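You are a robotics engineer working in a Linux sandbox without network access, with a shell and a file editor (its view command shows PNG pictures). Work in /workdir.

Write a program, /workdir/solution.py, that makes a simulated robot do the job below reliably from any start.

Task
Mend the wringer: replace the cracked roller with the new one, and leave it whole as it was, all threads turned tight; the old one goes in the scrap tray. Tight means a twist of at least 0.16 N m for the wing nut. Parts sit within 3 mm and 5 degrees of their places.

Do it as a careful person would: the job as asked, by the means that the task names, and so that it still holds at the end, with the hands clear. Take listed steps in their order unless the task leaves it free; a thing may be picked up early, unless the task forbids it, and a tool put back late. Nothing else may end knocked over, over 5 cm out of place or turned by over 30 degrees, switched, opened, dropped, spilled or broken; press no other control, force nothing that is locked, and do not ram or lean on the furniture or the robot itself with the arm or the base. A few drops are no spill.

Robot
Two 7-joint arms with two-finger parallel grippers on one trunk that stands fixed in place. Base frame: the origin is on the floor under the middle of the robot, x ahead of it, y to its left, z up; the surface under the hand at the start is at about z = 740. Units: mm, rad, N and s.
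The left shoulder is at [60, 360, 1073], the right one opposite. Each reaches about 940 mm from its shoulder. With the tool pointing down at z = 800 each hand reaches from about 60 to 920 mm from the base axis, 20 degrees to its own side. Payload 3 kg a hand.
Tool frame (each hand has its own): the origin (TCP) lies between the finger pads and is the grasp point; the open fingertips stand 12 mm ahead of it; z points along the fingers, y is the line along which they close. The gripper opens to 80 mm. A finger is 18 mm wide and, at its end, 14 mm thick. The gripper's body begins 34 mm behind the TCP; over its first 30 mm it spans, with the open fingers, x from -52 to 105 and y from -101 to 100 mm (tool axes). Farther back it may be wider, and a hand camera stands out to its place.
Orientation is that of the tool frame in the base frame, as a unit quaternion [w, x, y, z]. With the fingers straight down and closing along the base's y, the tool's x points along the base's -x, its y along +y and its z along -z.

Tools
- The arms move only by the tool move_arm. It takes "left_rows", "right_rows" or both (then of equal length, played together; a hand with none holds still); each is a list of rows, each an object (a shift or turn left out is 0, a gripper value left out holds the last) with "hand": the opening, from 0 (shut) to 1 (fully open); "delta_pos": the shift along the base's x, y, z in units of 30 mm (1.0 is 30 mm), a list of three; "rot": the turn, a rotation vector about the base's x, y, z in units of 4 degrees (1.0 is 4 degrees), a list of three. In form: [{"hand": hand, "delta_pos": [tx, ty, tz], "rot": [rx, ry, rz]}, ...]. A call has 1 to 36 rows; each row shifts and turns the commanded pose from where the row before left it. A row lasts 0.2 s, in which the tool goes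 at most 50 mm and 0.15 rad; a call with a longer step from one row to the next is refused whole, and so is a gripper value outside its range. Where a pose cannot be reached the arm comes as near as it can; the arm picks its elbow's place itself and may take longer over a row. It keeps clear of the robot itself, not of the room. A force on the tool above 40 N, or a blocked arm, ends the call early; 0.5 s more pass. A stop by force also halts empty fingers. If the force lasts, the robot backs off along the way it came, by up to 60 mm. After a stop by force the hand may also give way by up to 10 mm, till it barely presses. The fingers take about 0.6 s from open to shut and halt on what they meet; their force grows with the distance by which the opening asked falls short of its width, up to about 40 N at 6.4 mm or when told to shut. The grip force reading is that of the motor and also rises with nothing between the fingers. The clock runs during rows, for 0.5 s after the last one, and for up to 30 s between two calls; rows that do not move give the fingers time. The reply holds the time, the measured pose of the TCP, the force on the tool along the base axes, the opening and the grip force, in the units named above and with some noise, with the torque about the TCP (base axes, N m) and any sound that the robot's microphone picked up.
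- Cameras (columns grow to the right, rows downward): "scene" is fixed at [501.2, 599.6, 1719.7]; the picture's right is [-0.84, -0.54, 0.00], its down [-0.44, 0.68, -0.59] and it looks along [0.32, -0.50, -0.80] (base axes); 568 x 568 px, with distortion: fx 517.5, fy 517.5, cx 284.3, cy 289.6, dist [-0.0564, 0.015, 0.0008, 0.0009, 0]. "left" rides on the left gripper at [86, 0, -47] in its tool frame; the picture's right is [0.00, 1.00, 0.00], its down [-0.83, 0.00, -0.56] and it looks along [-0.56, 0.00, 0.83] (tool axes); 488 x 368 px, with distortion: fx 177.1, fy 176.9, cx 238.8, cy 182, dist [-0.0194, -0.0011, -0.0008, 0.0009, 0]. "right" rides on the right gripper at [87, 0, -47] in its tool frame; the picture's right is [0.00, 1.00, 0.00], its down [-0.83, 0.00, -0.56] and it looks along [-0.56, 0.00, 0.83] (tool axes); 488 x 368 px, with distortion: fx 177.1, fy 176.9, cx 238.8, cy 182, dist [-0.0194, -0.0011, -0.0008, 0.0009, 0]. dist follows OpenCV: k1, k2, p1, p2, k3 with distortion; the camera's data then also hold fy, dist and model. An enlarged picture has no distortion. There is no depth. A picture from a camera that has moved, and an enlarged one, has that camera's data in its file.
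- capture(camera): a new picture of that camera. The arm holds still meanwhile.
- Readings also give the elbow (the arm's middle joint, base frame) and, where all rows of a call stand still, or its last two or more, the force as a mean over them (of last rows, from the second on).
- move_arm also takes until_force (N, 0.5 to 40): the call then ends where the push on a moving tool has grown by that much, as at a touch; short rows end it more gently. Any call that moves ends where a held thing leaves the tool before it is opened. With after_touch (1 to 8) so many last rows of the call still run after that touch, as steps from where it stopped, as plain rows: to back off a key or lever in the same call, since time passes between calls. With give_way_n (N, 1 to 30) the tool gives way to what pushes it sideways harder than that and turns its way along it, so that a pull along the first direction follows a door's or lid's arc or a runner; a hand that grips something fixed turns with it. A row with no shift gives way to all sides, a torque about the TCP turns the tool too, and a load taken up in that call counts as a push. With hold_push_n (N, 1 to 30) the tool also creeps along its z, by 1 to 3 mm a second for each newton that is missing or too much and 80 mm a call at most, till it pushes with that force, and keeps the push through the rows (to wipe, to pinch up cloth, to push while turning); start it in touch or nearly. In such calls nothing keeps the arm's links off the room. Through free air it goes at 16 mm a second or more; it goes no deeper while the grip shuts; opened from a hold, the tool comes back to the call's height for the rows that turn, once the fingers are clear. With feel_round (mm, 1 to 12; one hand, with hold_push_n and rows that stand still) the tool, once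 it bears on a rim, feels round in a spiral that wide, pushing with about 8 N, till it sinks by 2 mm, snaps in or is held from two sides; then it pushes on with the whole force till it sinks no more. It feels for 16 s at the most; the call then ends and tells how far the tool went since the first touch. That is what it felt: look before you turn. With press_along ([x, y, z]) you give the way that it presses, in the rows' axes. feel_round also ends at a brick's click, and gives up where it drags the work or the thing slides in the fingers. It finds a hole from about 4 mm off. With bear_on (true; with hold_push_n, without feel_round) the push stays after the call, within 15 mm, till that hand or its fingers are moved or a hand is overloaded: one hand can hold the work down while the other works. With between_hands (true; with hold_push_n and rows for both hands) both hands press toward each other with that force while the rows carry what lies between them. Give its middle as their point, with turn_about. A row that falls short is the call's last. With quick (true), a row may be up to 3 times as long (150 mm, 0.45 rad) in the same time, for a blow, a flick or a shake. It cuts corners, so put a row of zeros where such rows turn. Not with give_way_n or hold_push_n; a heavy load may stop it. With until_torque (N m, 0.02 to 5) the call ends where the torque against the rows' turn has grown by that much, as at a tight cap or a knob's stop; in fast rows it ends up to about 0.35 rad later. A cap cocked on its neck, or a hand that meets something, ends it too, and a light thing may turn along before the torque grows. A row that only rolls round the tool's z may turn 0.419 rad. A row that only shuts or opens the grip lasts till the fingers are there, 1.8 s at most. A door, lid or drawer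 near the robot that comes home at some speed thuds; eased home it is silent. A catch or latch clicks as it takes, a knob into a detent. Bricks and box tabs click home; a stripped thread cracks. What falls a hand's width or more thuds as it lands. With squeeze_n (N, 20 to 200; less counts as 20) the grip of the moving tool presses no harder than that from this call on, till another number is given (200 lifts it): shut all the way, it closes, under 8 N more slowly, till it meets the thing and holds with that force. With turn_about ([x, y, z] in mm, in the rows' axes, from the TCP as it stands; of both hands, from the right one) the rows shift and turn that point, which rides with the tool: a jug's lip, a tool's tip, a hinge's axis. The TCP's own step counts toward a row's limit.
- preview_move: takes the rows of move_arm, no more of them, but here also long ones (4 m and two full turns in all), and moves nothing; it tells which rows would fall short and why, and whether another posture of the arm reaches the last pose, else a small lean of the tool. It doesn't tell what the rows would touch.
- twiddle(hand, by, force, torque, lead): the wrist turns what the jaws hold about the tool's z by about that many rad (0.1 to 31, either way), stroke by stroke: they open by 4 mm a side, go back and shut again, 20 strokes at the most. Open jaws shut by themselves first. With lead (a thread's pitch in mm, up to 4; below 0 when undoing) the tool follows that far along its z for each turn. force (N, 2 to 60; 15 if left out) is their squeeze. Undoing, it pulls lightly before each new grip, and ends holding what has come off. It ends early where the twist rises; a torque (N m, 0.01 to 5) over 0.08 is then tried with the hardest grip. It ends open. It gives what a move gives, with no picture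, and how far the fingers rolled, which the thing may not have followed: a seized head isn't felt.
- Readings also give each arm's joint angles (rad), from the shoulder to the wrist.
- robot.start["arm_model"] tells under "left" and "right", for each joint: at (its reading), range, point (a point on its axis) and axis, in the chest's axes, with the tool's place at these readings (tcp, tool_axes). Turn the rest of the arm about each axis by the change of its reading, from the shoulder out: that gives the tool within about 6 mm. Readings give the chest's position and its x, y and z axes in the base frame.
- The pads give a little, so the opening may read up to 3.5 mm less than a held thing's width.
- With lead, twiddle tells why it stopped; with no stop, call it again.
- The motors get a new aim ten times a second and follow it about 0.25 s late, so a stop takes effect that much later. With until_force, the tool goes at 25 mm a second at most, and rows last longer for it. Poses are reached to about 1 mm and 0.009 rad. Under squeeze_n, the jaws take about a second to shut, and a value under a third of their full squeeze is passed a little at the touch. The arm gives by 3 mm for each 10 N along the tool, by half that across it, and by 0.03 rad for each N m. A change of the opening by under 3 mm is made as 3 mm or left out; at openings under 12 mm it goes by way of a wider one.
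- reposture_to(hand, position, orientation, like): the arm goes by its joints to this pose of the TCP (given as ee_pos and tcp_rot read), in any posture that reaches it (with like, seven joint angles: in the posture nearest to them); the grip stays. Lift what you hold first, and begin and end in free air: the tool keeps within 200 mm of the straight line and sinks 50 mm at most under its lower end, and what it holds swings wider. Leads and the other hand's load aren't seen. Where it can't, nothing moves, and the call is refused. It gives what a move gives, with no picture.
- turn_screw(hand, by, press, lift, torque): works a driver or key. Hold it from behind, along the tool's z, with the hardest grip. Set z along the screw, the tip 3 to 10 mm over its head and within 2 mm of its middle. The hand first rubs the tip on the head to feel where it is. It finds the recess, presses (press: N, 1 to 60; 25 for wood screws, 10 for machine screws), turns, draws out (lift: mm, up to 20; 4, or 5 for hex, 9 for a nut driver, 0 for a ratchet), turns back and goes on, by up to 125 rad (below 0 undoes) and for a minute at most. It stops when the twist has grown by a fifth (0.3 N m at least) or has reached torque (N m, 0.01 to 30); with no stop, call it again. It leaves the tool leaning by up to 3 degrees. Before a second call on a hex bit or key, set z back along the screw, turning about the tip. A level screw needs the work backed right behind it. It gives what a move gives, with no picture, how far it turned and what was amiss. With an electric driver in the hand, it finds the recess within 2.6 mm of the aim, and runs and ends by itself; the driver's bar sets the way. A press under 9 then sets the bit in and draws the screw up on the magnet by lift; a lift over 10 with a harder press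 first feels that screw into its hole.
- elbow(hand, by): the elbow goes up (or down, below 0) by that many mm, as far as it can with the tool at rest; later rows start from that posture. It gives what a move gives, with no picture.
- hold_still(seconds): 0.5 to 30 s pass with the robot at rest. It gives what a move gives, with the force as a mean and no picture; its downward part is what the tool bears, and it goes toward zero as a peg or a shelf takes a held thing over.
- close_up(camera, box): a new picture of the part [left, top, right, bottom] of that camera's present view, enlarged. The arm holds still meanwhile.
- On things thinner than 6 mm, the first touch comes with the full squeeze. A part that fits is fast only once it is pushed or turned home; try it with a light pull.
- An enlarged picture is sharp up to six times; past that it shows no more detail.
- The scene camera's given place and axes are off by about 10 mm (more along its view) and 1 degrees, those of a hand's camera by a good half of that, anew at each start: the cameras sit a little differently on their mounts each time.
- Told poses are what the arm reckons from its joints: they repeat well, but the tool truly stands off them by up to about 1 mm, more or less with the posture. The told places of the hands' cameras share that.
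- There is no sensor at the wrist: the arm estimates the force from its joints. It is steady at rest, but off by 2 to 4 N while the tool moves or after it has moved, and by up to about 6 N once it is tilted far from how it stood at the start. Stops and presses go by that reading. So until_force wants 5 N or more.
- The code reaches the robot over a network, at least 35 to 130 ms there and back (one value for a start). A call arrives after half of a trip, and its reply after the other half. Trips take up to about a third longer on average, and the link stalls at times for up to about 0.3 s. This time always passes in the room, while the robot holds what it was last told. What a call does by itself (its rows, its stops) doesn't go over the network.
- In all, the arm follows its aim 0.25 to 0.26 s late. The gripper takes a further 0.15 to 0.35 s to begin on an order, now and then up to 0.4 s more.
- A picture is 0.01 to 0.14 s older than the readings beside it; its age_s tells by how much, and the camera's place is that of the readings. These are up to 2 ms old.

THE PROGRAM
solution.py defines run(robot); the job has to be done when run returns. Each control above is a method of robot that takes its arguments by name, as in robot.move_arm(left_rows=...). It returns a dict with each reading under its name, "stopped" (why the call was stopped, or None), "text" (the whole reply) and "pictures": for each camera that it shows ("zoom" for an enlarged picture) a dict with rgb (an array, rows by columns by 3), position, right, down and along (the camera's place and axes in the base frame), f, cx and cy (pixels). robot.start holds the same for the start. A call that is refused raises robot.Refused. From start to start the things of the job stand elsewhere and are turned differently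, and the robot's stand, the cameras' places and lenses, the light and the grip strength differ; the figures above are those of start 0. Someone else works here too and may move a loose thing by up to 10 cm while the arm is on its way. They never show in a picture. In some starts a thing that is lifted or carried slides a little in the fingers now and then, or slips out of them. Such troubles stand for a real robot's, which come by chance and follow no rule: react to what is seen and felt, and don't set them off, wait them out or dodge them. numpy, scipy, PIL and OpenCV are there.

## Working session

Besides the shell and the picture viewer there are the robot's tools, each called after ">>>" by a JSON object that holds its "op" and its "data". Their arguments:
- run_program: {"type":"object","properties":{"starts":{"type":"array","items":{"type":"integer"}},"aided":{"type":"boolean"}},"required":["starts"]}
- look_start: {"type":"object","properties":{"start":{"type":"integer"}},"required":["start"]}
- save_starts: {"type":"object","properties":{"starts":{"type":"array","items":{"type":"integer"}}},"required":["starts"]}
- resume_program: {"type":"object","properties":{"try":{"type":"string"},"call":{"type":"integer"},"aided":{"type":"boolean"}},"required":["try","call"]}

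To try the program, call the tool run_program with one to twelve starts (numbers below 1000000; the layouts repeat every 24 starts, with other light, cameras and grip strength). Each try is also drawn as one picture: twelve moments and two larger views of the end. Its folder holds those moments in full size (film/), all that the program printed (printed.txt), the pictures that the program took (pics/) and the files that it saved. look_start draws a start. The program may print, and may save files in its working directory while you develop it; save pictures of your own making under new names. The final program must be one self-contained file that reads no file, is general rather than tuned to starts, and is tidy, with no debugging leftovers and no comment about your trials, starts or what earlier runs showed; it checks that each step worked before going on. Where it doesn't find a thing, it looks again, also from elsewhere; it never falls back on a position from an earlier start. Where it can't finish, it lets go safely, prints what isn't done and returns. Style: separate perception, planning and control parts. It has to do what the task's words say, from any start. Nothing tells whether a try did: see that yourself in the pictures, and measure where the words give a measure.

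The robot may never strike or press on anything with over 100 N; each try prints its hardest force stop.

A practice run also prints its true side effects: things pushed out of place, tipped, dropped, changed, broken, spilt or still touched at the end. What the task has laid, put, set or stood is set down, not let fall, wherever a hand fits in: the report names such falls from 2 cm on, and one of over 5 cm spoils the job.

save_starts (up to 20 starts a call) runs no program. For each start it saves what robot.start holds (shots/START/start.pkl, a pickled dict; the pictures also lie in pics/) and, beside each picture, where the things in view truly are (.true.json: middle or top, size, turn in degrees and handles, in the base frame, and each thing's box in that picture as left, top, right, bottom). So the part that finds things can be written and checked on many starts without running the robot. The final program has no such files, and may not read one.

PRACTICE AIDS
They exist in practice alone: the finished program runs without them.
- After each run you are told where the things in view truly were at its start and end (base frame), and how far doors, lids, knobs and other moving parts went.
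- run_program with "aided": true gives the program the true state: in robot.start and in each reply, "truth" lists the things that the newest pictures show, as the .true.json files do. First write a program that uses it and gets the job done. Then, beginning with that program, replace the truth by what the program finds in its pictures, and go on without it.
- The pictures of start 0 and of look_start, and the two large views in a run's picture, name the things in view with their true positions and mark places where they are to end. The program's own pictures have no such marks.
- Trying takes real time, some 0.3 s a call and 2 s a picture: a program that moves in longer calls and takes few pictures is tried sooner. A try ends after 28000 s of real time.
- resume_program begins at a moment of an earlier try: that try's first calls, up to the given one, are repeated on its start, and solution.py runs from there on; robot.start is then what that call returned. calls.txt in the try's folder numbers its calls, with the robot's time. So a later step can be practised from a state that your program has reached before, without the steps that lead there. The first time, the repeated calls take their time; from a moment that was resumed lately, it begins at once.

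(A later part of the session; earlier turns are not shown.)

View /tmp/m.png

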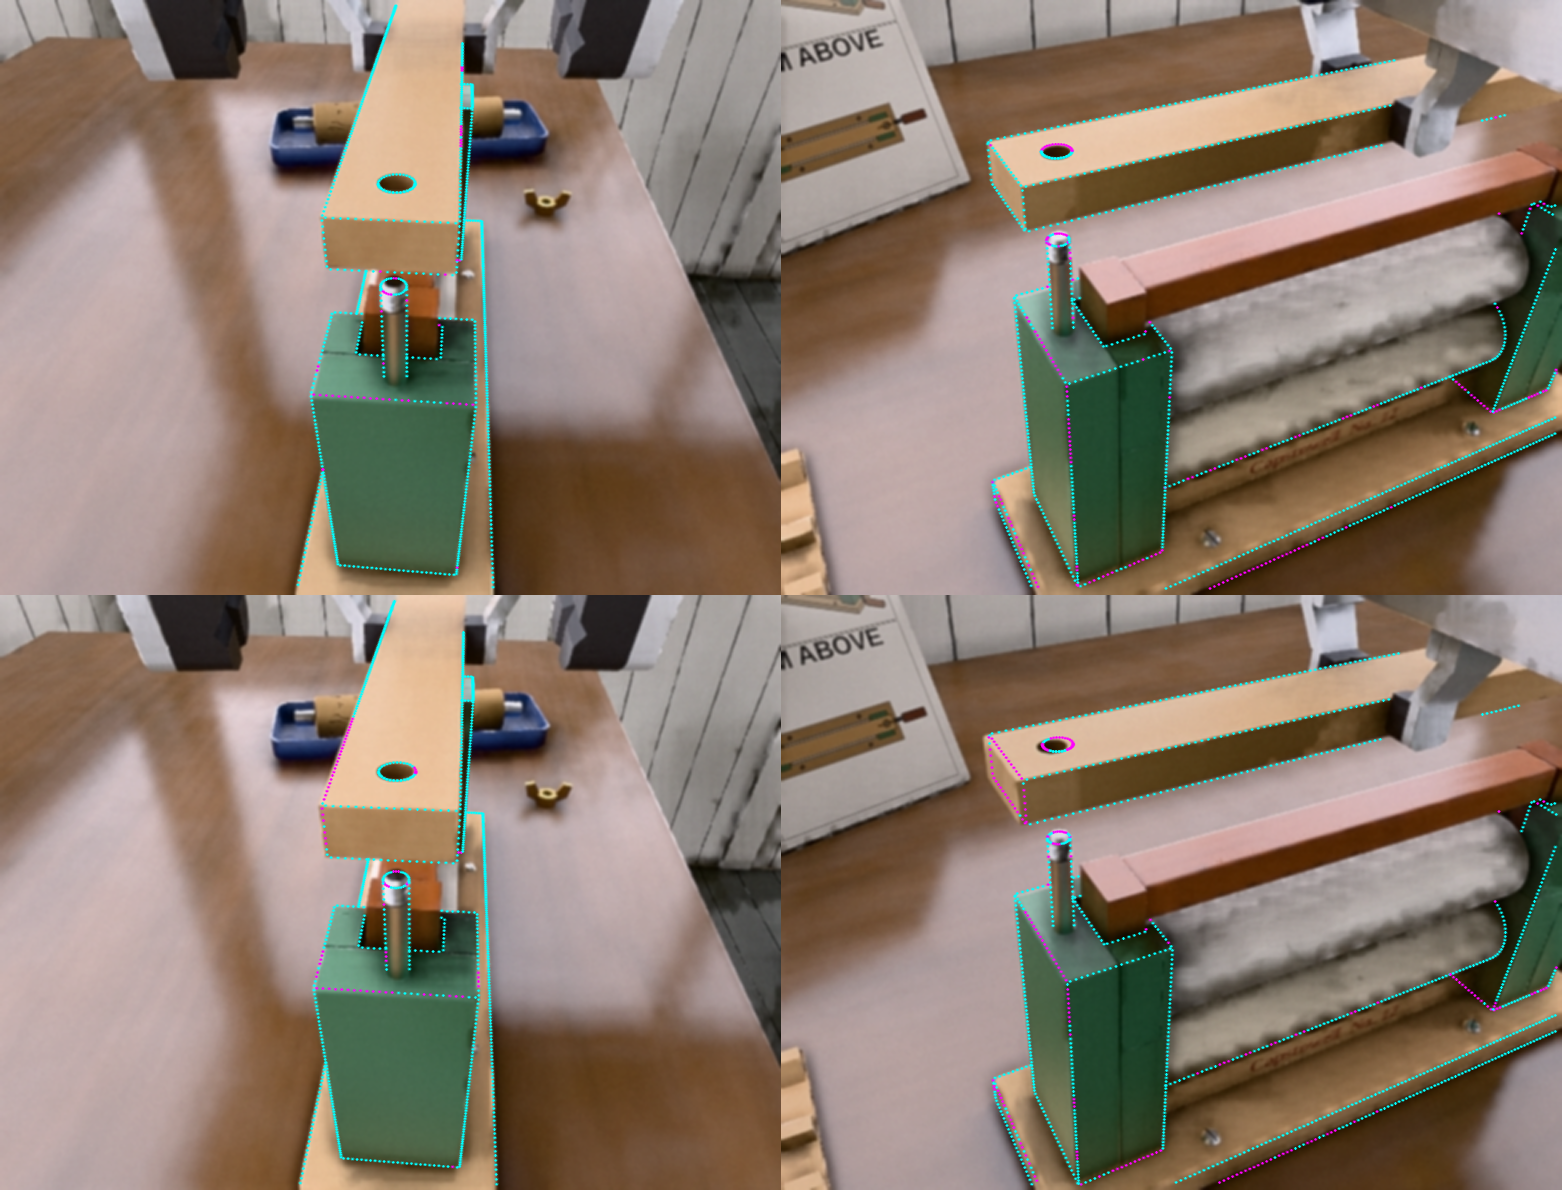

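```bash
cd /workdir && wc -l src/* && cat src/1_geometry.py src/2_parts.py
```

```text
   219 src/1_geometry.py
   187 src/2_parts.py
   335 src/3_perception.py
   559 src/4_planning.py
   172 src/5_control.py
   712 src/6_job.py
  2184 total
"""Mend a wringer: take it apart, swap the cracked roller for the new one, and build it up again.

Lengths are in mm and angles in degrees. A pose is a 4 x 4 matrix in the base frame. In a
part's own frame, x runs along the part and z points up.
"""
import functools
import itertools
from dataclasses import dataclass

import cv2
import numpy as np
from scipy.ndimage import binary_fill_holes, distance_transform_edt
from scipy.spatial.transform import Rotation


class Setback(Exception):
    """An attempt went wrong, and may be made again."""


class Failure(Exception):
    """The job cannot be finished."""


# ======================================================================================
# Geometry
# ======================================================================================

X, Y, Z = np.eye(3)
IDENTITY = np.eye(4)


def make_pose(position, rotation):
    pose = IDENTITY.copy()
    pose[:3, :3], pose[:3, 3] = rotation, position
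    return pose


def shift(x=0.0, y=0.0, z=0.0):
    return make_pose((x, y, z), np.eye(3))


def from_twist(twist):
    return make_pose(twist[:3], Rotation.from_rotvec(twist[3:], degrees=True).as_matrix())


def to_twist(pose):
    return np.r_[pose[:3, 3], Rotation.from_matrix(pose[:3, :3]).as_rotvec(degrees=True)]


def turn(axis, angle):
    return from_twist(np.r_[0, 0, 0, angle * axis])


def inverse(pose):
    return make_pose(-pose[:3, :3].T @ pose[:3, 3], pose[:3, :3].T)


def transform(pose, points):
    return np.asarray(points, float) @ pose[:3, :3].T + pose[:3, 3]


def place_of(pose):
    return pose[:3, 3].copy()


def blend(first, second, share):
    return first @ from_twist(share * to_twist(inverse(first) @ second))


def raised(pose, height):
    return shift(z=height) @ pose


def backed(tool, distance):
    return tool @ shift(z=-distance)


def heading(pose):
    """The direction of a pose's x axis, seen from above."""
    return np.degrees(np.arctan2(pose[1, 0], pose[0, 0]))


def angle_between(first, second):
    return np.degrees(np.arccos(np.clip(first @ second, -1, 1)))


def slant(pose):
    return angle_between(pose[:3, 2], Z)


def separation(first, second):
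    return np.linalg.norm(place_of(first) - place_of(second))


def wrap(angle, period=360.0):
    return (angle + period / 2) % period - period / 2


def unit(vectors):
    return vectors / np.maximum(np.linalg.norm(vectors, axis=-1, keepdims=True), 1e-9)


def prism(polygon, span, pose=IDENTITY):
    """The two rings of corners of a convex, counter-clockwise polygon drawn out along z."""
    return transform(pose, [np.c_[polygon, np.full(len(polygon), z)] for z in span])


def box(xs, ys, zs):
    (x0, x1), (y0, y1) = sorted(xs), sorted(ys)
    return prism([(x0, y0), (x1, y0), (x1, y1), (x0, y1)], zs)


def cylinder(radius, span, pose=IDENTITY):
    angles = np.linspace(0, 2 * np.pi, 32, endpoint=False)
    return prism(radius * np.c_[np.cos(angles), np.sin(angles)], span, pose)


def rounded_rectangle(length, width, radius):
    centres = np.array([(1, 1), (-1, 1), (-1, -1), (1, -1)]) * (length / 2 - radius, width / 2 - radius)
    angles = np.radians(90 * np.arange(4)[:, None] + np.linspace(0, 90, 5))
    return (centres[:, None] + radius * np.dstack([np.cos(angles), np.sin(angles)])).reshape(-1, 2)


class Shape:
    """A union of prisms, kept as the planes of their faces and as their edges."""

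    def __init__(self, prisms, grain=12):
        self.prisms = prisms
        normals, anchors, starts, ends, faces, self.first_faces = [], [], [], [], [], []
        for bottom, top in prisms:
            first, count = len(normals), len(bottom)
            this, after = np.arange(count), np.roll(np.arange(count), -1)
            up = unit(top[0] - bottom[0])
            self.first_faces.append(first)
            normals += [*unit(np.cross(bottom[after] - bottom, up)), -up, up]
            anchors += [*bottom, bottom[0], top[0]]
            starts += [*bottom, *top, *bottom[after]]
            ends += [*bottom[after], *top[after], *top[after]]
            faces += [*(first + np.c_[np.tile(this, 3), np.r_[np.repeat([count, count + 1], count), after]])]
        self.normals, self.starts, self.faces = np.array(normals), np.array(starts), np.array(faces)
        self.offsets = (self.normals * anchors).sum(1)
        self.spans = np.array(ends) - self.starts
        self.sharp = (self.normals[self.faces[:, 0]] * self.normals[self.faces[:, 1]]).sum(1) < 0.85
        self.skeleton = np.r_[self.starts[::2], self.edge_points(self.sharp, grain)[0]]
        self.radius = np.linalg.norm(self.starts, axis=1).max()
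        self.bounds = self.starts.min(0), self.starts.max(0)

    def bottom(self, pose):
        return transform(pose, self.starts)[:, 2].min()

    def resting(self, roll):
        """The pose in which the shape, rolled about its x axis, touches the plane z = 0."""
        return raised(turn(X, roll), -self.bottom(turn(X, roll)))

    def distances(self, points):
        """About how far each point lies outside each prism; negative inside."""
        return np.maximum.reduceat(points @ self.normals.T - self.offsets, self.first_faces, axis=-1)

    def clearance(self, points):
        """How far the nearest of some points lies outside the shape; too little if that is over 30."""
        outside = np.maximum.reduce([*(self.bounds[0] - points).T, *(points - self.bounds[1]).T])
        near = outside < 30
        if near.any():
            outside[near] = self.distances(points[near]).min(1)
        return outside.min()

    def edge_points(self, chosen, spacing):
        """Points along the chosen edges, each with the stretch of edge that it stands for."""
        starts, spans = self.starts[chosen], self.spans[chosen]
        counts = np.ceil(np.linalg.norm(spans, axis=1) / spacing).astype(int)
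        edge = np.repeat(np.arange(len(counts)), counts)
        index = np.arange(counts.sum()) - np.repeat(np.cumsum(counts) - counts, counts)
        steps = spans[edge] / counts[edge, None]
        return starts[edge] + steps * (index[:, None] + 0.5), steps

    def outline(self, eye, spacing):
        """Points on the silhouette and the creases that face an eye, but not on seams."""
        facing = (self.normals @ eye > self.offsets)[self.faces]
        points, steps = self.edge_points((facing[:, 0] != facing[:, 1]) | (self.sharp & facing[:, 0]), spacing)
        alone = (self.distances(points) < 0.2).sum(1) == 1
        return points[alone], steps[alone]

    def hides(self, eye, points):
        """Which points lie behind the shape, seen from an eye."""
        rate = ((points - eye) @ self.normals.T).astype(np.float32)
        rate[np.abs(rate) < 1e-6] = 1e-6
        crossing = (self.offsets - 0.15 - self.normals @ eye).astype(np.float32) / rate
        enter = np.maximum.reduceat(np.where(rate < 0, crossing, 0), self.first_faces, axis=1)
        leave = np.minimum.reduceat(np.where(rate > 0, crossing, 1), self.first_faces, axis=1)
        return (enter < np.minimum(leave, 1)).any(1)


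class Thing:
    """A shape and where it is."""

    def __init__(self, shape, pose):
        self.shape, self.pose = shape, pose

    def points(self):
        return transform(self.pose, self.shape.skeleton)

    def bottom(self):
        return self.shape.bottom(self.pose)

    def distance(self, points):
        return self.shape.distances(transform(inverse(self.pose), points)).min(-1)

    def hides(self, eye, points):
        to_local = inverse(self.pose)
        return self.shape.hides(transform(to_local, eye), transform(to_local, points))

    def gap_to(self, other):
        """About how much room there is between two things; exact only when it is small."""
        apart = separation(self.pose, other.pose) - self.shape.radius - other.shape.radius
        if apart > 30:
            return apart
        relative = inverse(self.pose) @ other.pose
        return min(self.shape.clearance(transform(relative, other.shape.skeleton)),
                   other.shape.clearance(transform(inverse(relative), self.shape.skeleton)))


# ======================================================================================
# The things of the job
# ======================================================================================

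TABLE_HEIGHT = 740.0
BOTH = (1, -1)
LYING = turn(Y, 90)
STUD_X, STUD_TOP, POST_TOP, ROLLER_SEAT = 134.0, 182.0, 140.0, 104.0
THREAD_PITCH = 1.25

FRAME = Shape(
    [box((-160, 160), (-45, 45), (0, 16)), cylinder(22, (-100, 100), shift(z=60) @ LYING)]
    + [solid for end in BOTH for solid in (
        box((end * 124, end * 144), (-28, 28), (16.3, POST_TOP)),
        box((end * 102, end * 124), (-28, 28), (16.3, 96)),
        cylinder(4, (POST_TOP, STUD_TOP - 0.7), shift(end * STUD_X)))]
    + [solid for end in BOTH for side in BOTH for solid in (
        box((end * 106, end * 124), (side * 15.5, side * 28), (96, POST_TOP)),
        box((end * 102, end * 106), (side * 9, side * 28), (96, POST_TOP)))])
CRANK = Shape([box((-175, -145), (-9, 9), (12, 68)), box((-240, -170), (-14, 14), (6, 38))])


@dataclass(frozen=True, eq=False)
class Kind:
    """What is known of a sort of part."""

    shape: Shape
    tint: tuple                 # weights of log red, green and blue by which it stands out from the table
    patch: tuple                # length, width and height of the area that shows this tint from above
    rests: tuple = (0,)         # the rolls about its x axis at which it can lie on the table
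    rights_at: float = 8.0      # the greatest roll from which it safely rocks back upright
    width: float = 0.0          # between the fingers
    grip_heights: tuple = ()    # of the grasp point above its origin, the best first
    grip_span: int = 0          # how far from its middle it can be gripped
    lift_span: int = 0          # how far from its middle it can be lifted
    entry: float = 0.0          # how far above its seat it is clear of the wringer
    round: bool = False
    rim: Shape = None           # the edges that show in pictures, if not those of its shape


ROLLER_SHAPE = Shape([cylinder(22, (-100, 100), LYING), cylinder(8, (-122, 122), LYING)])
NEW_ROLLER, OLD_ROLLER = (
    Kind(ROLLER_SHAPE, tint, (200, 42, 22), width=44, grip_heights=(1, 4, 7), grip_span=84, lift_span=36,
         entry=58, round=True, rim=Shape([cylinder(22, (-98.7, 98.7), LYING), cylinder(8, (-121.3, 121.3), LYING)]))
    for tint in ((0, 0.2, 0.8), (0, 1.5, -1)))
YOKE = Kind(
    Shape([box((-107, 107), (-11, 11), (7, 23))]
          + [box((end * 107, end * 123), (-13, 13), (-23, 23)) for end in BOTH]),
    (1.6, -0.9, -0.3), (246, 22, 35), rests=(0, 90, 180), rights_at=13, width=22, grip_heights=(14,),
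    grip_span=96, lift_span=96, entry=28)
BAR = Kind(
    Shape([box((-152, 152), (-17, 17), (-8, 8))]
          + [cylinder(5, (8.25, 8.26), shift(end * STUD_X)) for end in BOTH]),
    (1, 0.5, -0.6), (304, 34, 16), width=34, grip_heights=(5, 7.5), grip_span=132, lift_span=132, entry=24)
NUT = Kind(
    Shape([cylinder(9, (-11, 0)), cylinder(4.6, (0.25, 0.26))]
          + [prism([(7, -8.5), (18.2, -2.9), (21.2, 9.4), (13.2, 11.3), (7, -0.5)], (-2, 2),
                   turn(Z, angle) @ turn(X, 90)) for angle in (0, 180)]),
    (-1.2, 2.6, -1), (20, 14, 11), rests=(0, 90, 122), rights_at=38, width=18, grip_heights=(1.8, 3.2, 4.6), entry=7)
TRAY = Kind(
    Shape([box((-133, 133), (side * 47.5, side * 49.5), (0, 24)) for side in BOTH]
          + [box((end * 142.5, end * 144.5), (-38, 38), (0, 24)) for end in BOTH]),
    (-1, 0, 1), (286, 96, 18), rim=Shape([prism(rounded_rectangle(290, 100, 14), (23, 24))]))
BOARD = box((-75.5, 75.5), (-75.5, 75.5), (0, 8))
RACK = Kind(
    Shape([BOARD] + [box((end * 60, end * 76), (-75, 75), (8.3, 18.5)) for end in BOTH]),
    (1, 0.5, -0.6), (148, 148, 8), rim=Shape([BOARD]))


class Part(Thing):
    """A loose thing. Its seat is its pose in the wringer's frame when that is whole."""

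    def __init__(self, name, kind, seat=None):
        super().__init__(kind.shape, None)
        self.name, self.kind, self.seat = name, kind, seat
        self.outline = kind.rim or kind.shape
        self.lost = False


class World:
    """Everything that has been found so far."""

    def __init__(self):
        self.frame, self.crank = Thing(FRAME, None), Thing(CRANK, None)
        self.nuts = [Part(f"{name} wing nut", NUT, shift(end * STUD_X, 0, 186))
                     for name, end in (("left", 1), ("right", -1))]
        self.bar = Part("pressure bar", BAR, shift(z=166))
        self.yoke = Part("bearing yoke", YOKE, shift(z=135))
        self.old_roller = Part("cracked roller", OLD_ROLLER, shift(z=ROLLER_SEAT))
        self.new_roller = Part("new roller", NEW_ROLLER, shift(z=ROLLER_SEAT))
        self.tray = Part("scrap tray", TRAY)
        self.rack = Part("rack", RACK)
        self.built_in = [*self.nuts, self.bar, self.yoke, self.old_roller]
        self.parts = [*self.built_in, self.new_roller]
        self.table = None
        self.kept_free = []

    @property
    def table_height(self):
        return TABLE_HEIGHT if self.frame.pose is None else self.frame.pose[2, 3]

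    def things(self, *without):
        every = [self.frame, self.crank, *self.parts, self.tray, self.rack]
        return [thing for thing in every if thing.pose is not None and thing not in without]

    def whole_wringer(self):
        """The shape of the wringer as it stands at first."""
        return Shape(FRAME.prisms + [transform(part.seat, solid)
                                     for part in self.built_in for solid in part.shape.prisms])

    def set_wringer(self, pose):
        self.frame.pose = self.crank.pose = pose
        for part in self.built_in:
            part.pose = self.seat_of(part)

    def on_table(self, pose):
        """The level pose on the table under a pose."""
        return shift(*pose[:2, 3], self.table_height) @ turn(Z, heading(pose))

    def square_rack(self):
        """Settles which way round the square rack stands: its rows of chocks run across the wringer."""
        if self.rack.pose is not None:
            angle = heading(self.frame.pose) + wrap(heading(self.rack.pose) - heading(self.frame.pose), 90)
            self.rack.pose = shift(*self.rack.pose[:2, 3], self.table_height) @ turn(Z, angle)

    def seat_of(self, part):
        return self.frame.pose @ part.seat

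    def floors(self, part):
        """The heights of the level faces that a part may have come to lie on."""
        over_bar = part.kind is NUT and self.is_seated(self.bar) and part.gap_to(self.bar) < 90
        return [self.table_height] + ([self.bar.pose[2, 3] + 8] if over_bar else [])

    def perches(self, part):
        """The poses of a part that has fallen onto its seat: in it, or caught on top by one end or both."""
        if part.kind is NUT:
            return [raised(pose, height) for pose in self.destinations(part) for height in (0, NUT.entry)]
        height = min(part.kind.entry, POST_TOP + 8 - ROLLER_SEAT)
        return [raised(self.seat_of(part), share * height) @ turn(Y, end * np.degrees(height / 246))
                for share, end in ((0, 0), (0.5, 1), (0.5, -1), (1, 0))]

    def destinations(self, part):
        """The poses that will do for a part at the end, the best first."""
        if part is self.old_roller:
            return [self.tray.pose @ shift(x, 0, 26) for x in (0, 10, -10)]
        return [self.seat_of(part) @ turn(Z, angle) for angle in ((0, 60, 120) if part.kind is NUT else (0,))]

    def is_seated(self, part):
        if part.seat is None:
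            return False
        error = inverse(self.seat_of(part)) @ part.pose
        askew = angle_between(np.abs(error[:3, 0]), X) > 2.5 or (slant(error) > 8 and not part.kind.round)
        return np.linalg.norm(place_of(error) * (0.5, 0.7, 1)) < 2.8 and not askew

    def can_rest(self, part, pose, doubt):
        """Whether a pose is over the table, and not in it, in the wringer or in another part."""
        middle = place_of(pose)
        sunk = max(self.table_height - part.shape.bottom(pose), -Thing(part.shape, pose).gap_to(self.frame))
        taken = any(other.distance(middle) < 0 for other in self.things(part, self.tray, self.rack))
        return sunk < doubt and not taken and self.table.margin(middle) > -80

    def settled(self, part):
        """The pose of a part that lies on the table, rid of small errors in its roll and its height."""
        roll = np.degrees(np.arctan2(*part.pose[2, 1:3]))
        error = min((wrap(side * rest - roll) for rest in part.kind.rests for side in BOTH), key=abs)
        pose = part.pose @ turn(X, error) if abs(error) < 7 else part.pose
        return raised(pose, self.table_height - part.shape.bottom(pose))

    def on_stud(self, nut):
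        x, y, z = place_of(nut.pose) - place_of(self.seat_of(nut))
        return np.hypot(x, y) < 4 and -3 < z < NUT.entry + 3 and slant(nut.pose) < 10

    def is_aside(self, part):
        """Whether a part lies clear of the wringer and of the tray."""
        low = part.bottom() < self.table_height + 12
        return low and min(part.gap_to(self.frame), part.gap_to(self.tray)) > 2 and not self.in_tray(part)

    def neighbours(self, part):
        """The parts that lie on the table close to one, the nearest first."""
        loose = [other for other in self.parts if other is not part and self.is_aside(other)]
        return sorted((other for other in loose if other.distance(part.points()).min() < 100), key=part.gap_to)

    def in_tray(self, part):
        points = transform(inverse(self.on_table(self.tray.pose)), part.points())
        return bool((np.abs(points) < (149, 56, 56)).all())
```

```bash
cd /workdir && cat src/3_perception.py
```

```text
# ======================================================================================
# Perception
# ======================================================================================

GOOD_SUPPORT = 0.58
SURE_SUPPORT = 0.76


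class Mount:
    """How a camera truly sits, relative to its told pose."""

    def __init__(self, pose=IDENTITY):
        self.pose = pose


def told_pose(picture):
    axes = np.c_[picture["right"], picture["down"], picture["along"]]
    return make_pose(picture["position"], Rotation.from_matrix(axes).as_matrix())


class View:
    """A picture as a pinhole image in logarithmic colours, with the hands that stood in it."""

    def __init__(self, picture, mount, hands=()):
        self.f, self.centre = picture["f"], np.array([picture["cx"], picture["cy"]])
        rgb = picture["rgb"]
        if "dist" in picture:
            lenses = [np.array([[self.f, 0, self.centre[0]], [0, fy, self.centre[1]], [0, 0, 1]])
                      for fy in (picture["fy"], self.f)]
            rgb = cv2.undistort(rgb, lenses[0], np.array(picture["dist"], float), None, lenses[1])
        self.colours = cv2.GaussianBlur(np.log(rgb.astype(np.float32) + 30), (0, 0), 0.7)
        self.size = np.array(rgb.shape[1::-1])
        self.told, self.mount, self.hands = told_pose(picture), mount, list(hands)

    @property
    def pose(self):
        return self.told @ self.mount.pose

    def project(self, points):
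        """The pixels of base-frame points, and whether they lie inside the picture."""
        local = transform(inverse(self.pose), points)
        pixels = self.centre + self.f * local[..., :2] / np.maximum(local[..., 2:], 1e-3)
        return pixels, (local[..., 2] > 15) & ((pixels > 3) & (pixels < self.size - 4)).all(-1)

    def sees(self, points, things=()):
        seen = self.project(points)[1]
        for thing in [*self.hands, *things]:
            if seen.any():
                seen[seen] = ~thing.hides(place_of(self.pose), points[seen])
        return seen

    def sample(self, pixels):
        """The colours at a two-dimensional array of pixels."""
        return cv2.remap(self.colours, np.clip(pixels, -9, 9999).astype(np.float32), None,
                         cv2.INTER_LINEAR, borderMode=cv2.BORDER_REPLICATE)

    def tint_map(self, grid, tint, scenery=()):
        """The tint at a grid of points, with NaN where they are not seen."""
        values = self.sample(self.project(grid)[0]) @ np.float32(tint)
        return np.where(self.sees(grid, scenery), values, np.nan)


class Edges:
    """The edges that a thing should show in a view, and the colour steps found across them."""

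    FAINTEST = 0.05

    def __init__(self, view, thing, others):
        self.view, self.thing = view, thing
        eye = place_of(view.pose)
        nearest = max(thing.distance(eye), 40)
        points, steps = thing.shape.outline(transform(inverse(thing.pose), eye), np.clip(6 * nearest / view.f, 0.8, 6))
        seen = view.sees(transform(thing.pose, points), others)
        self.points, steps = points[seen], steps[seen]
        self.to_camera = inverse(view.pose) @ thing.pose
        self.seen_from_camera = transform(self.to_camera, self.points)
        self.scales = view.f / self.seen_from_camera[:, 2]
        self.pixels = view.project(transform(thing.pose, self.points))[0]
        along = view.project(transform(thing.pose, self.points + steps))[0] - self.pixels
        self.lengths = np.minimum(np.linalg.norm(along, axis=1), 10)
        self.tangents = unit(along)
        self.normals = self.tangents[:, ::-1] * [1, -1]

    def spreads(self, doubt):
        """A doubt in mm, as pixels at each point."""
        return np.clip(doubt * self.scales, 1.2, 30)

    def strengths(self, reach):
        """Offsets along the normals in half pixels, and how strong the colour step is at each."""
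        offsets = np.arange(-2 * reach - 2, 2 * reach + 3) / 2
        lines = self.pixels[:, None] + offsets[:, None] * self.normals[:, None]
        colours = sum(self.view.sample(lines + aside * self.tangents[:, None]) for aside in (-1.5, 0, 1.5)) / 3
        return offsets[2:-2], np.linalg.norm(colours[:, 4:] - colours[:, :-4], axis=2)

    def match(self, spreads):
        """For each point, the offset of the likeliest colour step, and how clear that is (0 to 1)."""
        offsets, strength = self.strengths(int(2.5 * spreads.max()) + 1)
        offsets, before, middle, after = offsets[1:-1], strength[:, :-2], strength[:, 1:-1], strength[:, 2:]
        peaks = (middle >= before) & (middle > after) & (middle > self.FAINTEST)
        likelihood = peaks * np.sqrt(middle) * np.exp(-0.5 * (offsets / spreads[:, None]) ** 2)
        best = np.arange(len(middle)), likelihood.argmax(1)
        bend = np.minimum(before[best] - 2 * middle[best] + after[best], -1e-6)
        found = offsets[best[1]] + np.clip((before[best] - after[best]) / bend / 4, -0.5, 0.5)
        return found, peaks[best] * np.minimum(middle[best] / 0.2, 1)

    def jacobians(self):
        """How the points move along their normals with a twist of the thing, and of the camera."""
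        seen = self.seen_from_camera
        rate = np.c_[self.normals, -(self.normals * seen[:, :2]).sum(1) / seen[:, 2]] * self.scales[:, None]
        local = rate @ self.to_camera[:3, :3]
        return np.c_[local, np.radians(np.cross(self.points, local))], -np.c_[rate, np.radians(np.cross(seen, rate))]


def freedom(mm, degrees):
    """Standard deviations of a pose along and about its own axes."""
    return np.r_[np.broadcast_to(mm, 3), np.broadcast_to(degrees, 3)].astype(float)


def level_freedom(pose, mm, degrees):
    """The same, from standard deviations along a pose's heading, across it and upward."""
    shares = (turn(Z, -heading(pose)) @ pose)[:3, :3].T ** 2
    return np.sqrt(np.r_[shares @ np.square(mm), shares @ np.square(degrees)])


def visible_edges(views, things, scenery):
    found = [Edges(view, thing, [*things, *scenery]) for view in views for thing in things]
    return [edges for edges in found if len(edges.points)]


def align(views, things, free, doubt, scenery=(), rounds=8):
    """Moves the things and mounts in `free` until the things' edges lie on those in the views.

    `free` maps each of them to the standard deviations of its present pose, `doubt` is how far
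    off the edges may be at first, and `scenery` is what may hide them.
    """
    slots = {item: slice(6 * k, 6 * k + 6) for k, item in enumerate(free)}
    priors = {item: item.pose for item in free}
    stiffness = 1 / np.concatenate(list(free.values())) ** 2
    for reach in np.geomspace(doubt, 0.3, rounds):
        terms = []
        for edges in visible_edges(views, things, scenery):
            spreads = edges.spreads(reach)
            offsets, clarity = edges.match(spreads)
            rows = np.zeros((len(offsets), len(stiffness)))
            for item, jacobian in zip((edges.thing, edges.view.mount), edges.jacobians()):
                if item in slots:
                    rows[:, slots[item]] = jacobian
            terms.append((rows, offsets, spreads, clarity * edges.lengths / 8))
        if not terms:
            return
        rows, offsets, spreads, weights = map(np.concatenate, zip(*terms))
        drift = np.concatenate([to_twist(inverse(priors[item]) @ item.pose) for item in free])
        step = np.zeros(len(stiffness))
        for tolerance in (2, 1, 0.7, 0.5, 0.5):
            misfit = (offsets - rows @ step) / (tolerance * spreads)
            weighted = rows.T * weights * (1.2 / spreads) / (1 + misfit ** 2) ** 2
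            step = np.linalg.solve(weighted @ rows + np.diag(stiffness), weighted @ offsets - stiffness * drift)
        for item, slot in slots.items():
            item.pose = item.pose @ from_twist(step[slot])


def support(views, things, scenery=(), tolerance=0.3):
    """The share of the things' visible outline that lies on edges in the views."""
    total = matched = 0.0
    for edges in visible_edges(views, things, scenery):
        spreads = edges.spreads(tolerance)
        offsets, clarity = edges.match(spreads)
        total += edges.lengths.sum()
        matched += (edges.lengths * np.sqrt(clarity) * (np.abs(offsets) < spreads)).sum()
    return matched / max(total, 150)


def scan(views, thing, leeway, scenery):
    """Moves a thing, within its leeway, to where most colour steps meet its outline."""
    found = visible_edges(views, [thing], scenery)
    if not found:
        return
    rates = np.concatenate([edges.jacobians()[0] for edges in found])
    reach = int(np.clip(4 * np.linalg.norm(rates * leeway, axis=1).mean(), 5, 90))
    gains = np.concatenate([np.tanh(edges.strengths(reach)[1] / 0.3) * edges.lengths[:, None] for edges in found])
    few = slice(None, None, len(rates) // 400 + 1)
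    rates, gains = rates[few], np.float32(gains[few])
    random = np.random.default_rng(0)
    elite = random.normal(size=(40, 6)) * 1.3 * leeway
    for _ in range(7):
        spread = elite - elite.mean(0)
        twists = np.r_[elite, elite.mean(0) + random.normal(size=(1500, len(elite))) @ spread / 5.5]
        blur = max(0.3 * (spread @ rates.T).std(0).mean(), 1)
        soft = cv2.GaussianBlur(gains, (int(6 * blur) | 1, 1), blur)
        columns = np.clip(np.rint(2 * (twists @ rates.T + reach)).astype(int), 0, 4 * reach)
        scores = soft[np.arange(len(rates)), columns].sum(1) * (1 - 0.005 * ((twists / leeway) ** 2).sum(1))
        elite = twists[np.argsort(-scores)[:40]]
    thing.pose = thing.pose @ from_twist(elite[0])


def best_fit(views, shape, guesses, leeway, scenery=()):
    """Fits a shape from each of several poses; gives the best pose and its support."""
    fits = [(-np.inf, None, 0.0)]
    for guess, scans in itertools.product(guesses, (0, 2)):
        thing = Thing(shape, guess)
        for share in (1, 0.4)[:scans]:
            scan(views, thing, share * leeway, scenery)
        align(views, [thing], {thing: leeway}, 1.5, scenery, rounds=6)
        quality = support(views, [thing], scenery, 0.3 if len(views) == 1 else 0.55)
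        excess = np.maximum(np.abs(to_twist(inverse(guess) @ thing.pose)) / leeway - 2.2, 0)
        fits.append((quality - min(0.06 * excess @ excess, 0.15), thing.pose, quality))
    return max(fits, key=lambda fit: fit[0])[1:]


def level_grid(centre, radius, height, cell):
    axis = np.arange(-radius, radius + cell / 2, cell)
    xs, ys = np.meshgrid(centre[0] + axis, centre[1] + axis)
    return np.dstack([xs, ys, np.full(xs.shape, height)])


def peaks_of(scores, apart, count):
    """The indices of the highest local maxima of a map."""
    tops = np.argwhere((scores == cv2.dilate(scores, np.ones((apart, apart), np.uint8))) & (scores > 0))
    return sorted(map(tuple, tops), key=lambda index: -scores[index])[:count]


def patch_masks(length, width, cell, angle):
    """Averaging masks for a turned rectangle, and for a strip beside each of its four sides."""
    gap = 4 + 0.1 * width
    grid = level_grid((0, 0), cell * np.ceil((np.hypot(length, width) / 2 + gap + 12) / cell), 0, cell)
    x, y = np.moveaxis(transform(turn(Z, -angle), grid)[..., :2], -1, 0)
    along, across = np.abs(x) < length / 2, np.abs(y) < width / 2
    masks = [along & across]
    masks += [along & (np.abs(side * y - width / 2 - gap - 5) < 5) for side in BOTH]
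    masks += [across & (np.abs(end * x - length / 2 - gap - 5) < 5) for end in BOTH]
    return [np.float32(mask / mask.sum()) for mask in masks]


def spot(view, kind, centre, radius, floor, scenery, count=3):
    """Places and headings on a level floor at which a part's tint stands out as its outline would."""
    length, width, height = kind.patch
    cell = min(4.0, width / 7)
    grid = level_grid(centre, radius + length / 2, floor + height, cell)
    tint = view.tint_map(grid, kind.tint, scenery)
    unseen = np.isnan(tint)
    if unseen.all():
        return []
    tint[unseen] = np.median(tint[~unseen])
    angles = np.arange(0, 180, np.clip(np.degrees(0.6 * width / length), 4, 20))
    scores = []
    for angle in angles:
        inside, *around = [cv2.filter2D(tint, -1, mask) for mask in patch_masks(length, width, cell, angle)]
        scores.append(inside - (np.mean(around, axis=0) + np.max(around, axis=0)) / 2)
    best, which = np.max(scores, axis=0), np.argmax(scores, axis=0)
    return [shift(*grid[index][:2], floor) @ turn(Z, angles[which[index]])
            for index in peaks_of(best, int(40 / cell) | 1, count) if best[index] > 0.1]


def spot_wringer(views):
    """Poses at which the wringer may stand: where two green posts rise at the right distance."""
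    cell, heights = 5, TABLE_HEIGHT + np.arange(30, 140, 20)
    column = 0
    for height in heights:
        grid = level_grid((700, 0), 450, height, cell)
        green = np.array([view.tint_map(grid, (-1, 1, 0)) for view in views])
        votes = np.where(np.isnan(green), 0.25, np.clip(green / 0.15 - 0.9, 0, 1))
        column = column + np.float32(votes.min(0) * ((~np.isnan(green)).sum(0) > 1))
    column = cv2.GaussianBlur(column, (0, 0), 2)
    posts = [(column[index], grid[index][:2]) for index in peaks_of(column, 9, 6)]
    guesses = []
    for (strength, first), (other_strength, second) in itertools.combinations(posts, 2):
        span = (first - second) * np.sign(first[1] - second[1])
        if abs(np.linalg.norm(span) - 246) < 45:
            pose = shift(*(first + second) / 2, TABLE_HEIGHT) @ turn(Z, np.degrees(np.arctan2(span[1], span[0])))
            guesses.append((strength * other_strength, pose))
    return [pose for _, pose in sorted(guesses, key=lambda guess: -guess[0])[:3]]


class TableTop:
    """Where the wood of the table top shows, and where its left and right sides are."""

    CELL = 6

    def __init__(self, views, frame):
        self.grid = level_grid(place_of(frame.pose), 900, frame.pose[2, 3], self.CELL)
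        distance = frame.distance(self.grid)
        votes = np.zeros(distance.shape, np.float32)
        for view in views:
            warmth = view.tint_map(self.grid, (1, -1.35, 0.35))
            beside = warmth[(distance > 40) & (distance < 140) & ~np.isnan(warmth)]
            if len(beside) > 200:
                votes += np.nan_to_num(np.clip(warmth - np.percentile(beside, 65) + 0.08, -0.04, 0.06))
        wood = cv2.morphologyEx(np.uint8(cv2.GaussianBlur(votes, (0, 0), 1) > 0.005), cv2.MORPH_OPEN, np.ones((7, 7)))
        labels = cv2.connectedComponents(wood | (distance < 60))[1]
        top = labels == labels.flat[distance.argmin()]
        near = top[:, np.abs(self.grid[0, :, 0] - frame.pose[0, 3]) < 150]
        ys = np.where(near, self.grid[:, :1, 1], np.nan)[:, near.any(0)]
        self.sides = np.median(np.nanmin(ys, axis=0)), np.median(np.nanmax(ys, axis=0))
        top = binary_fill_holes(top)
        self.to_edge = self.CELL * (distance_transform_edt(top) - distance_transform_edt(~top))

    def cells(self, points):
        index = np.rint((points[..., :2] - self.grid[0, 0, :2]) / self.CELL)
        return np.clip(index, 0, len(self.grid) - 1).astype(np.int32)

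    def margin(self, point):
        """How far a point lies inside the table's edges; negative outside."""
        column, row = self.cells(point)
        return self.to_edge[row, column]

    def room(self, taken):
        """A map of the distance from the things in `taken`, each with its margin."""
        free = np.ones(self.to_edge.shape, np.uint8)
        for thing, margin in taken:
            outline = cv2.convexHull(self.cells(thing.points()))
            cv2.fillConvexPoly(free, outline, 0)
            cv2.polylines(free, [outline], True, 0, int(2 * margin / self.CELL) + 1)
        return self.CELL * distance_transform_edt(free)


def calibrate(views, wringer, mount):
    """Finds a camera's mount and the wringer's pose from views all round it; gives their support.

    Views from above tell the height only weakly, so that is drawn toward the nominal one.
    """
    fits = [(view, *best_fit([view], wringer.shape, [wringer.pose], freedom(10, (0.6, 0.6, 1)))) for view in views]
    good = [(view, pose) for view, pose, quality in fits if quality > GOOD_SUPPORT]
    if len(good) < 4:
        return 0.0
    rows = np.concatenate([np.c_[np.eye(3), -view.pose[:3, :3]] for view, _ in good])
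    solution = np.linalg.lstsq(rows, np.concatenate([place_of(pose) for _, pose in good]), rcond=None)[0]
    wringer.pose = shift(*solution[:3]) @ turn(Z, np.median([heading(pose) for _, pose in good]))
    mount.pose = mount.pose @ shift(*solution[3:])
    views = [view for view, _ in good]
    align(views, [wringer], {wringer: freedom(3, (0.1, 0.1, 1)), mount: freedom(4, 0.8)}, 3, rounds=10)
    wringer.pose = raised(wringer.pose, np.clip(0.8 * (TABLE_HEIGHT - wringer.pose[2, 3]), -2.5, 2.5))
    align(views, [wringer], {wringer: freedom((1, 1, 0.005), (0.1, 0.1, 0.5)), mount: freedom(3, 0.4)}, 2)
    return support(views, [wringer])
```

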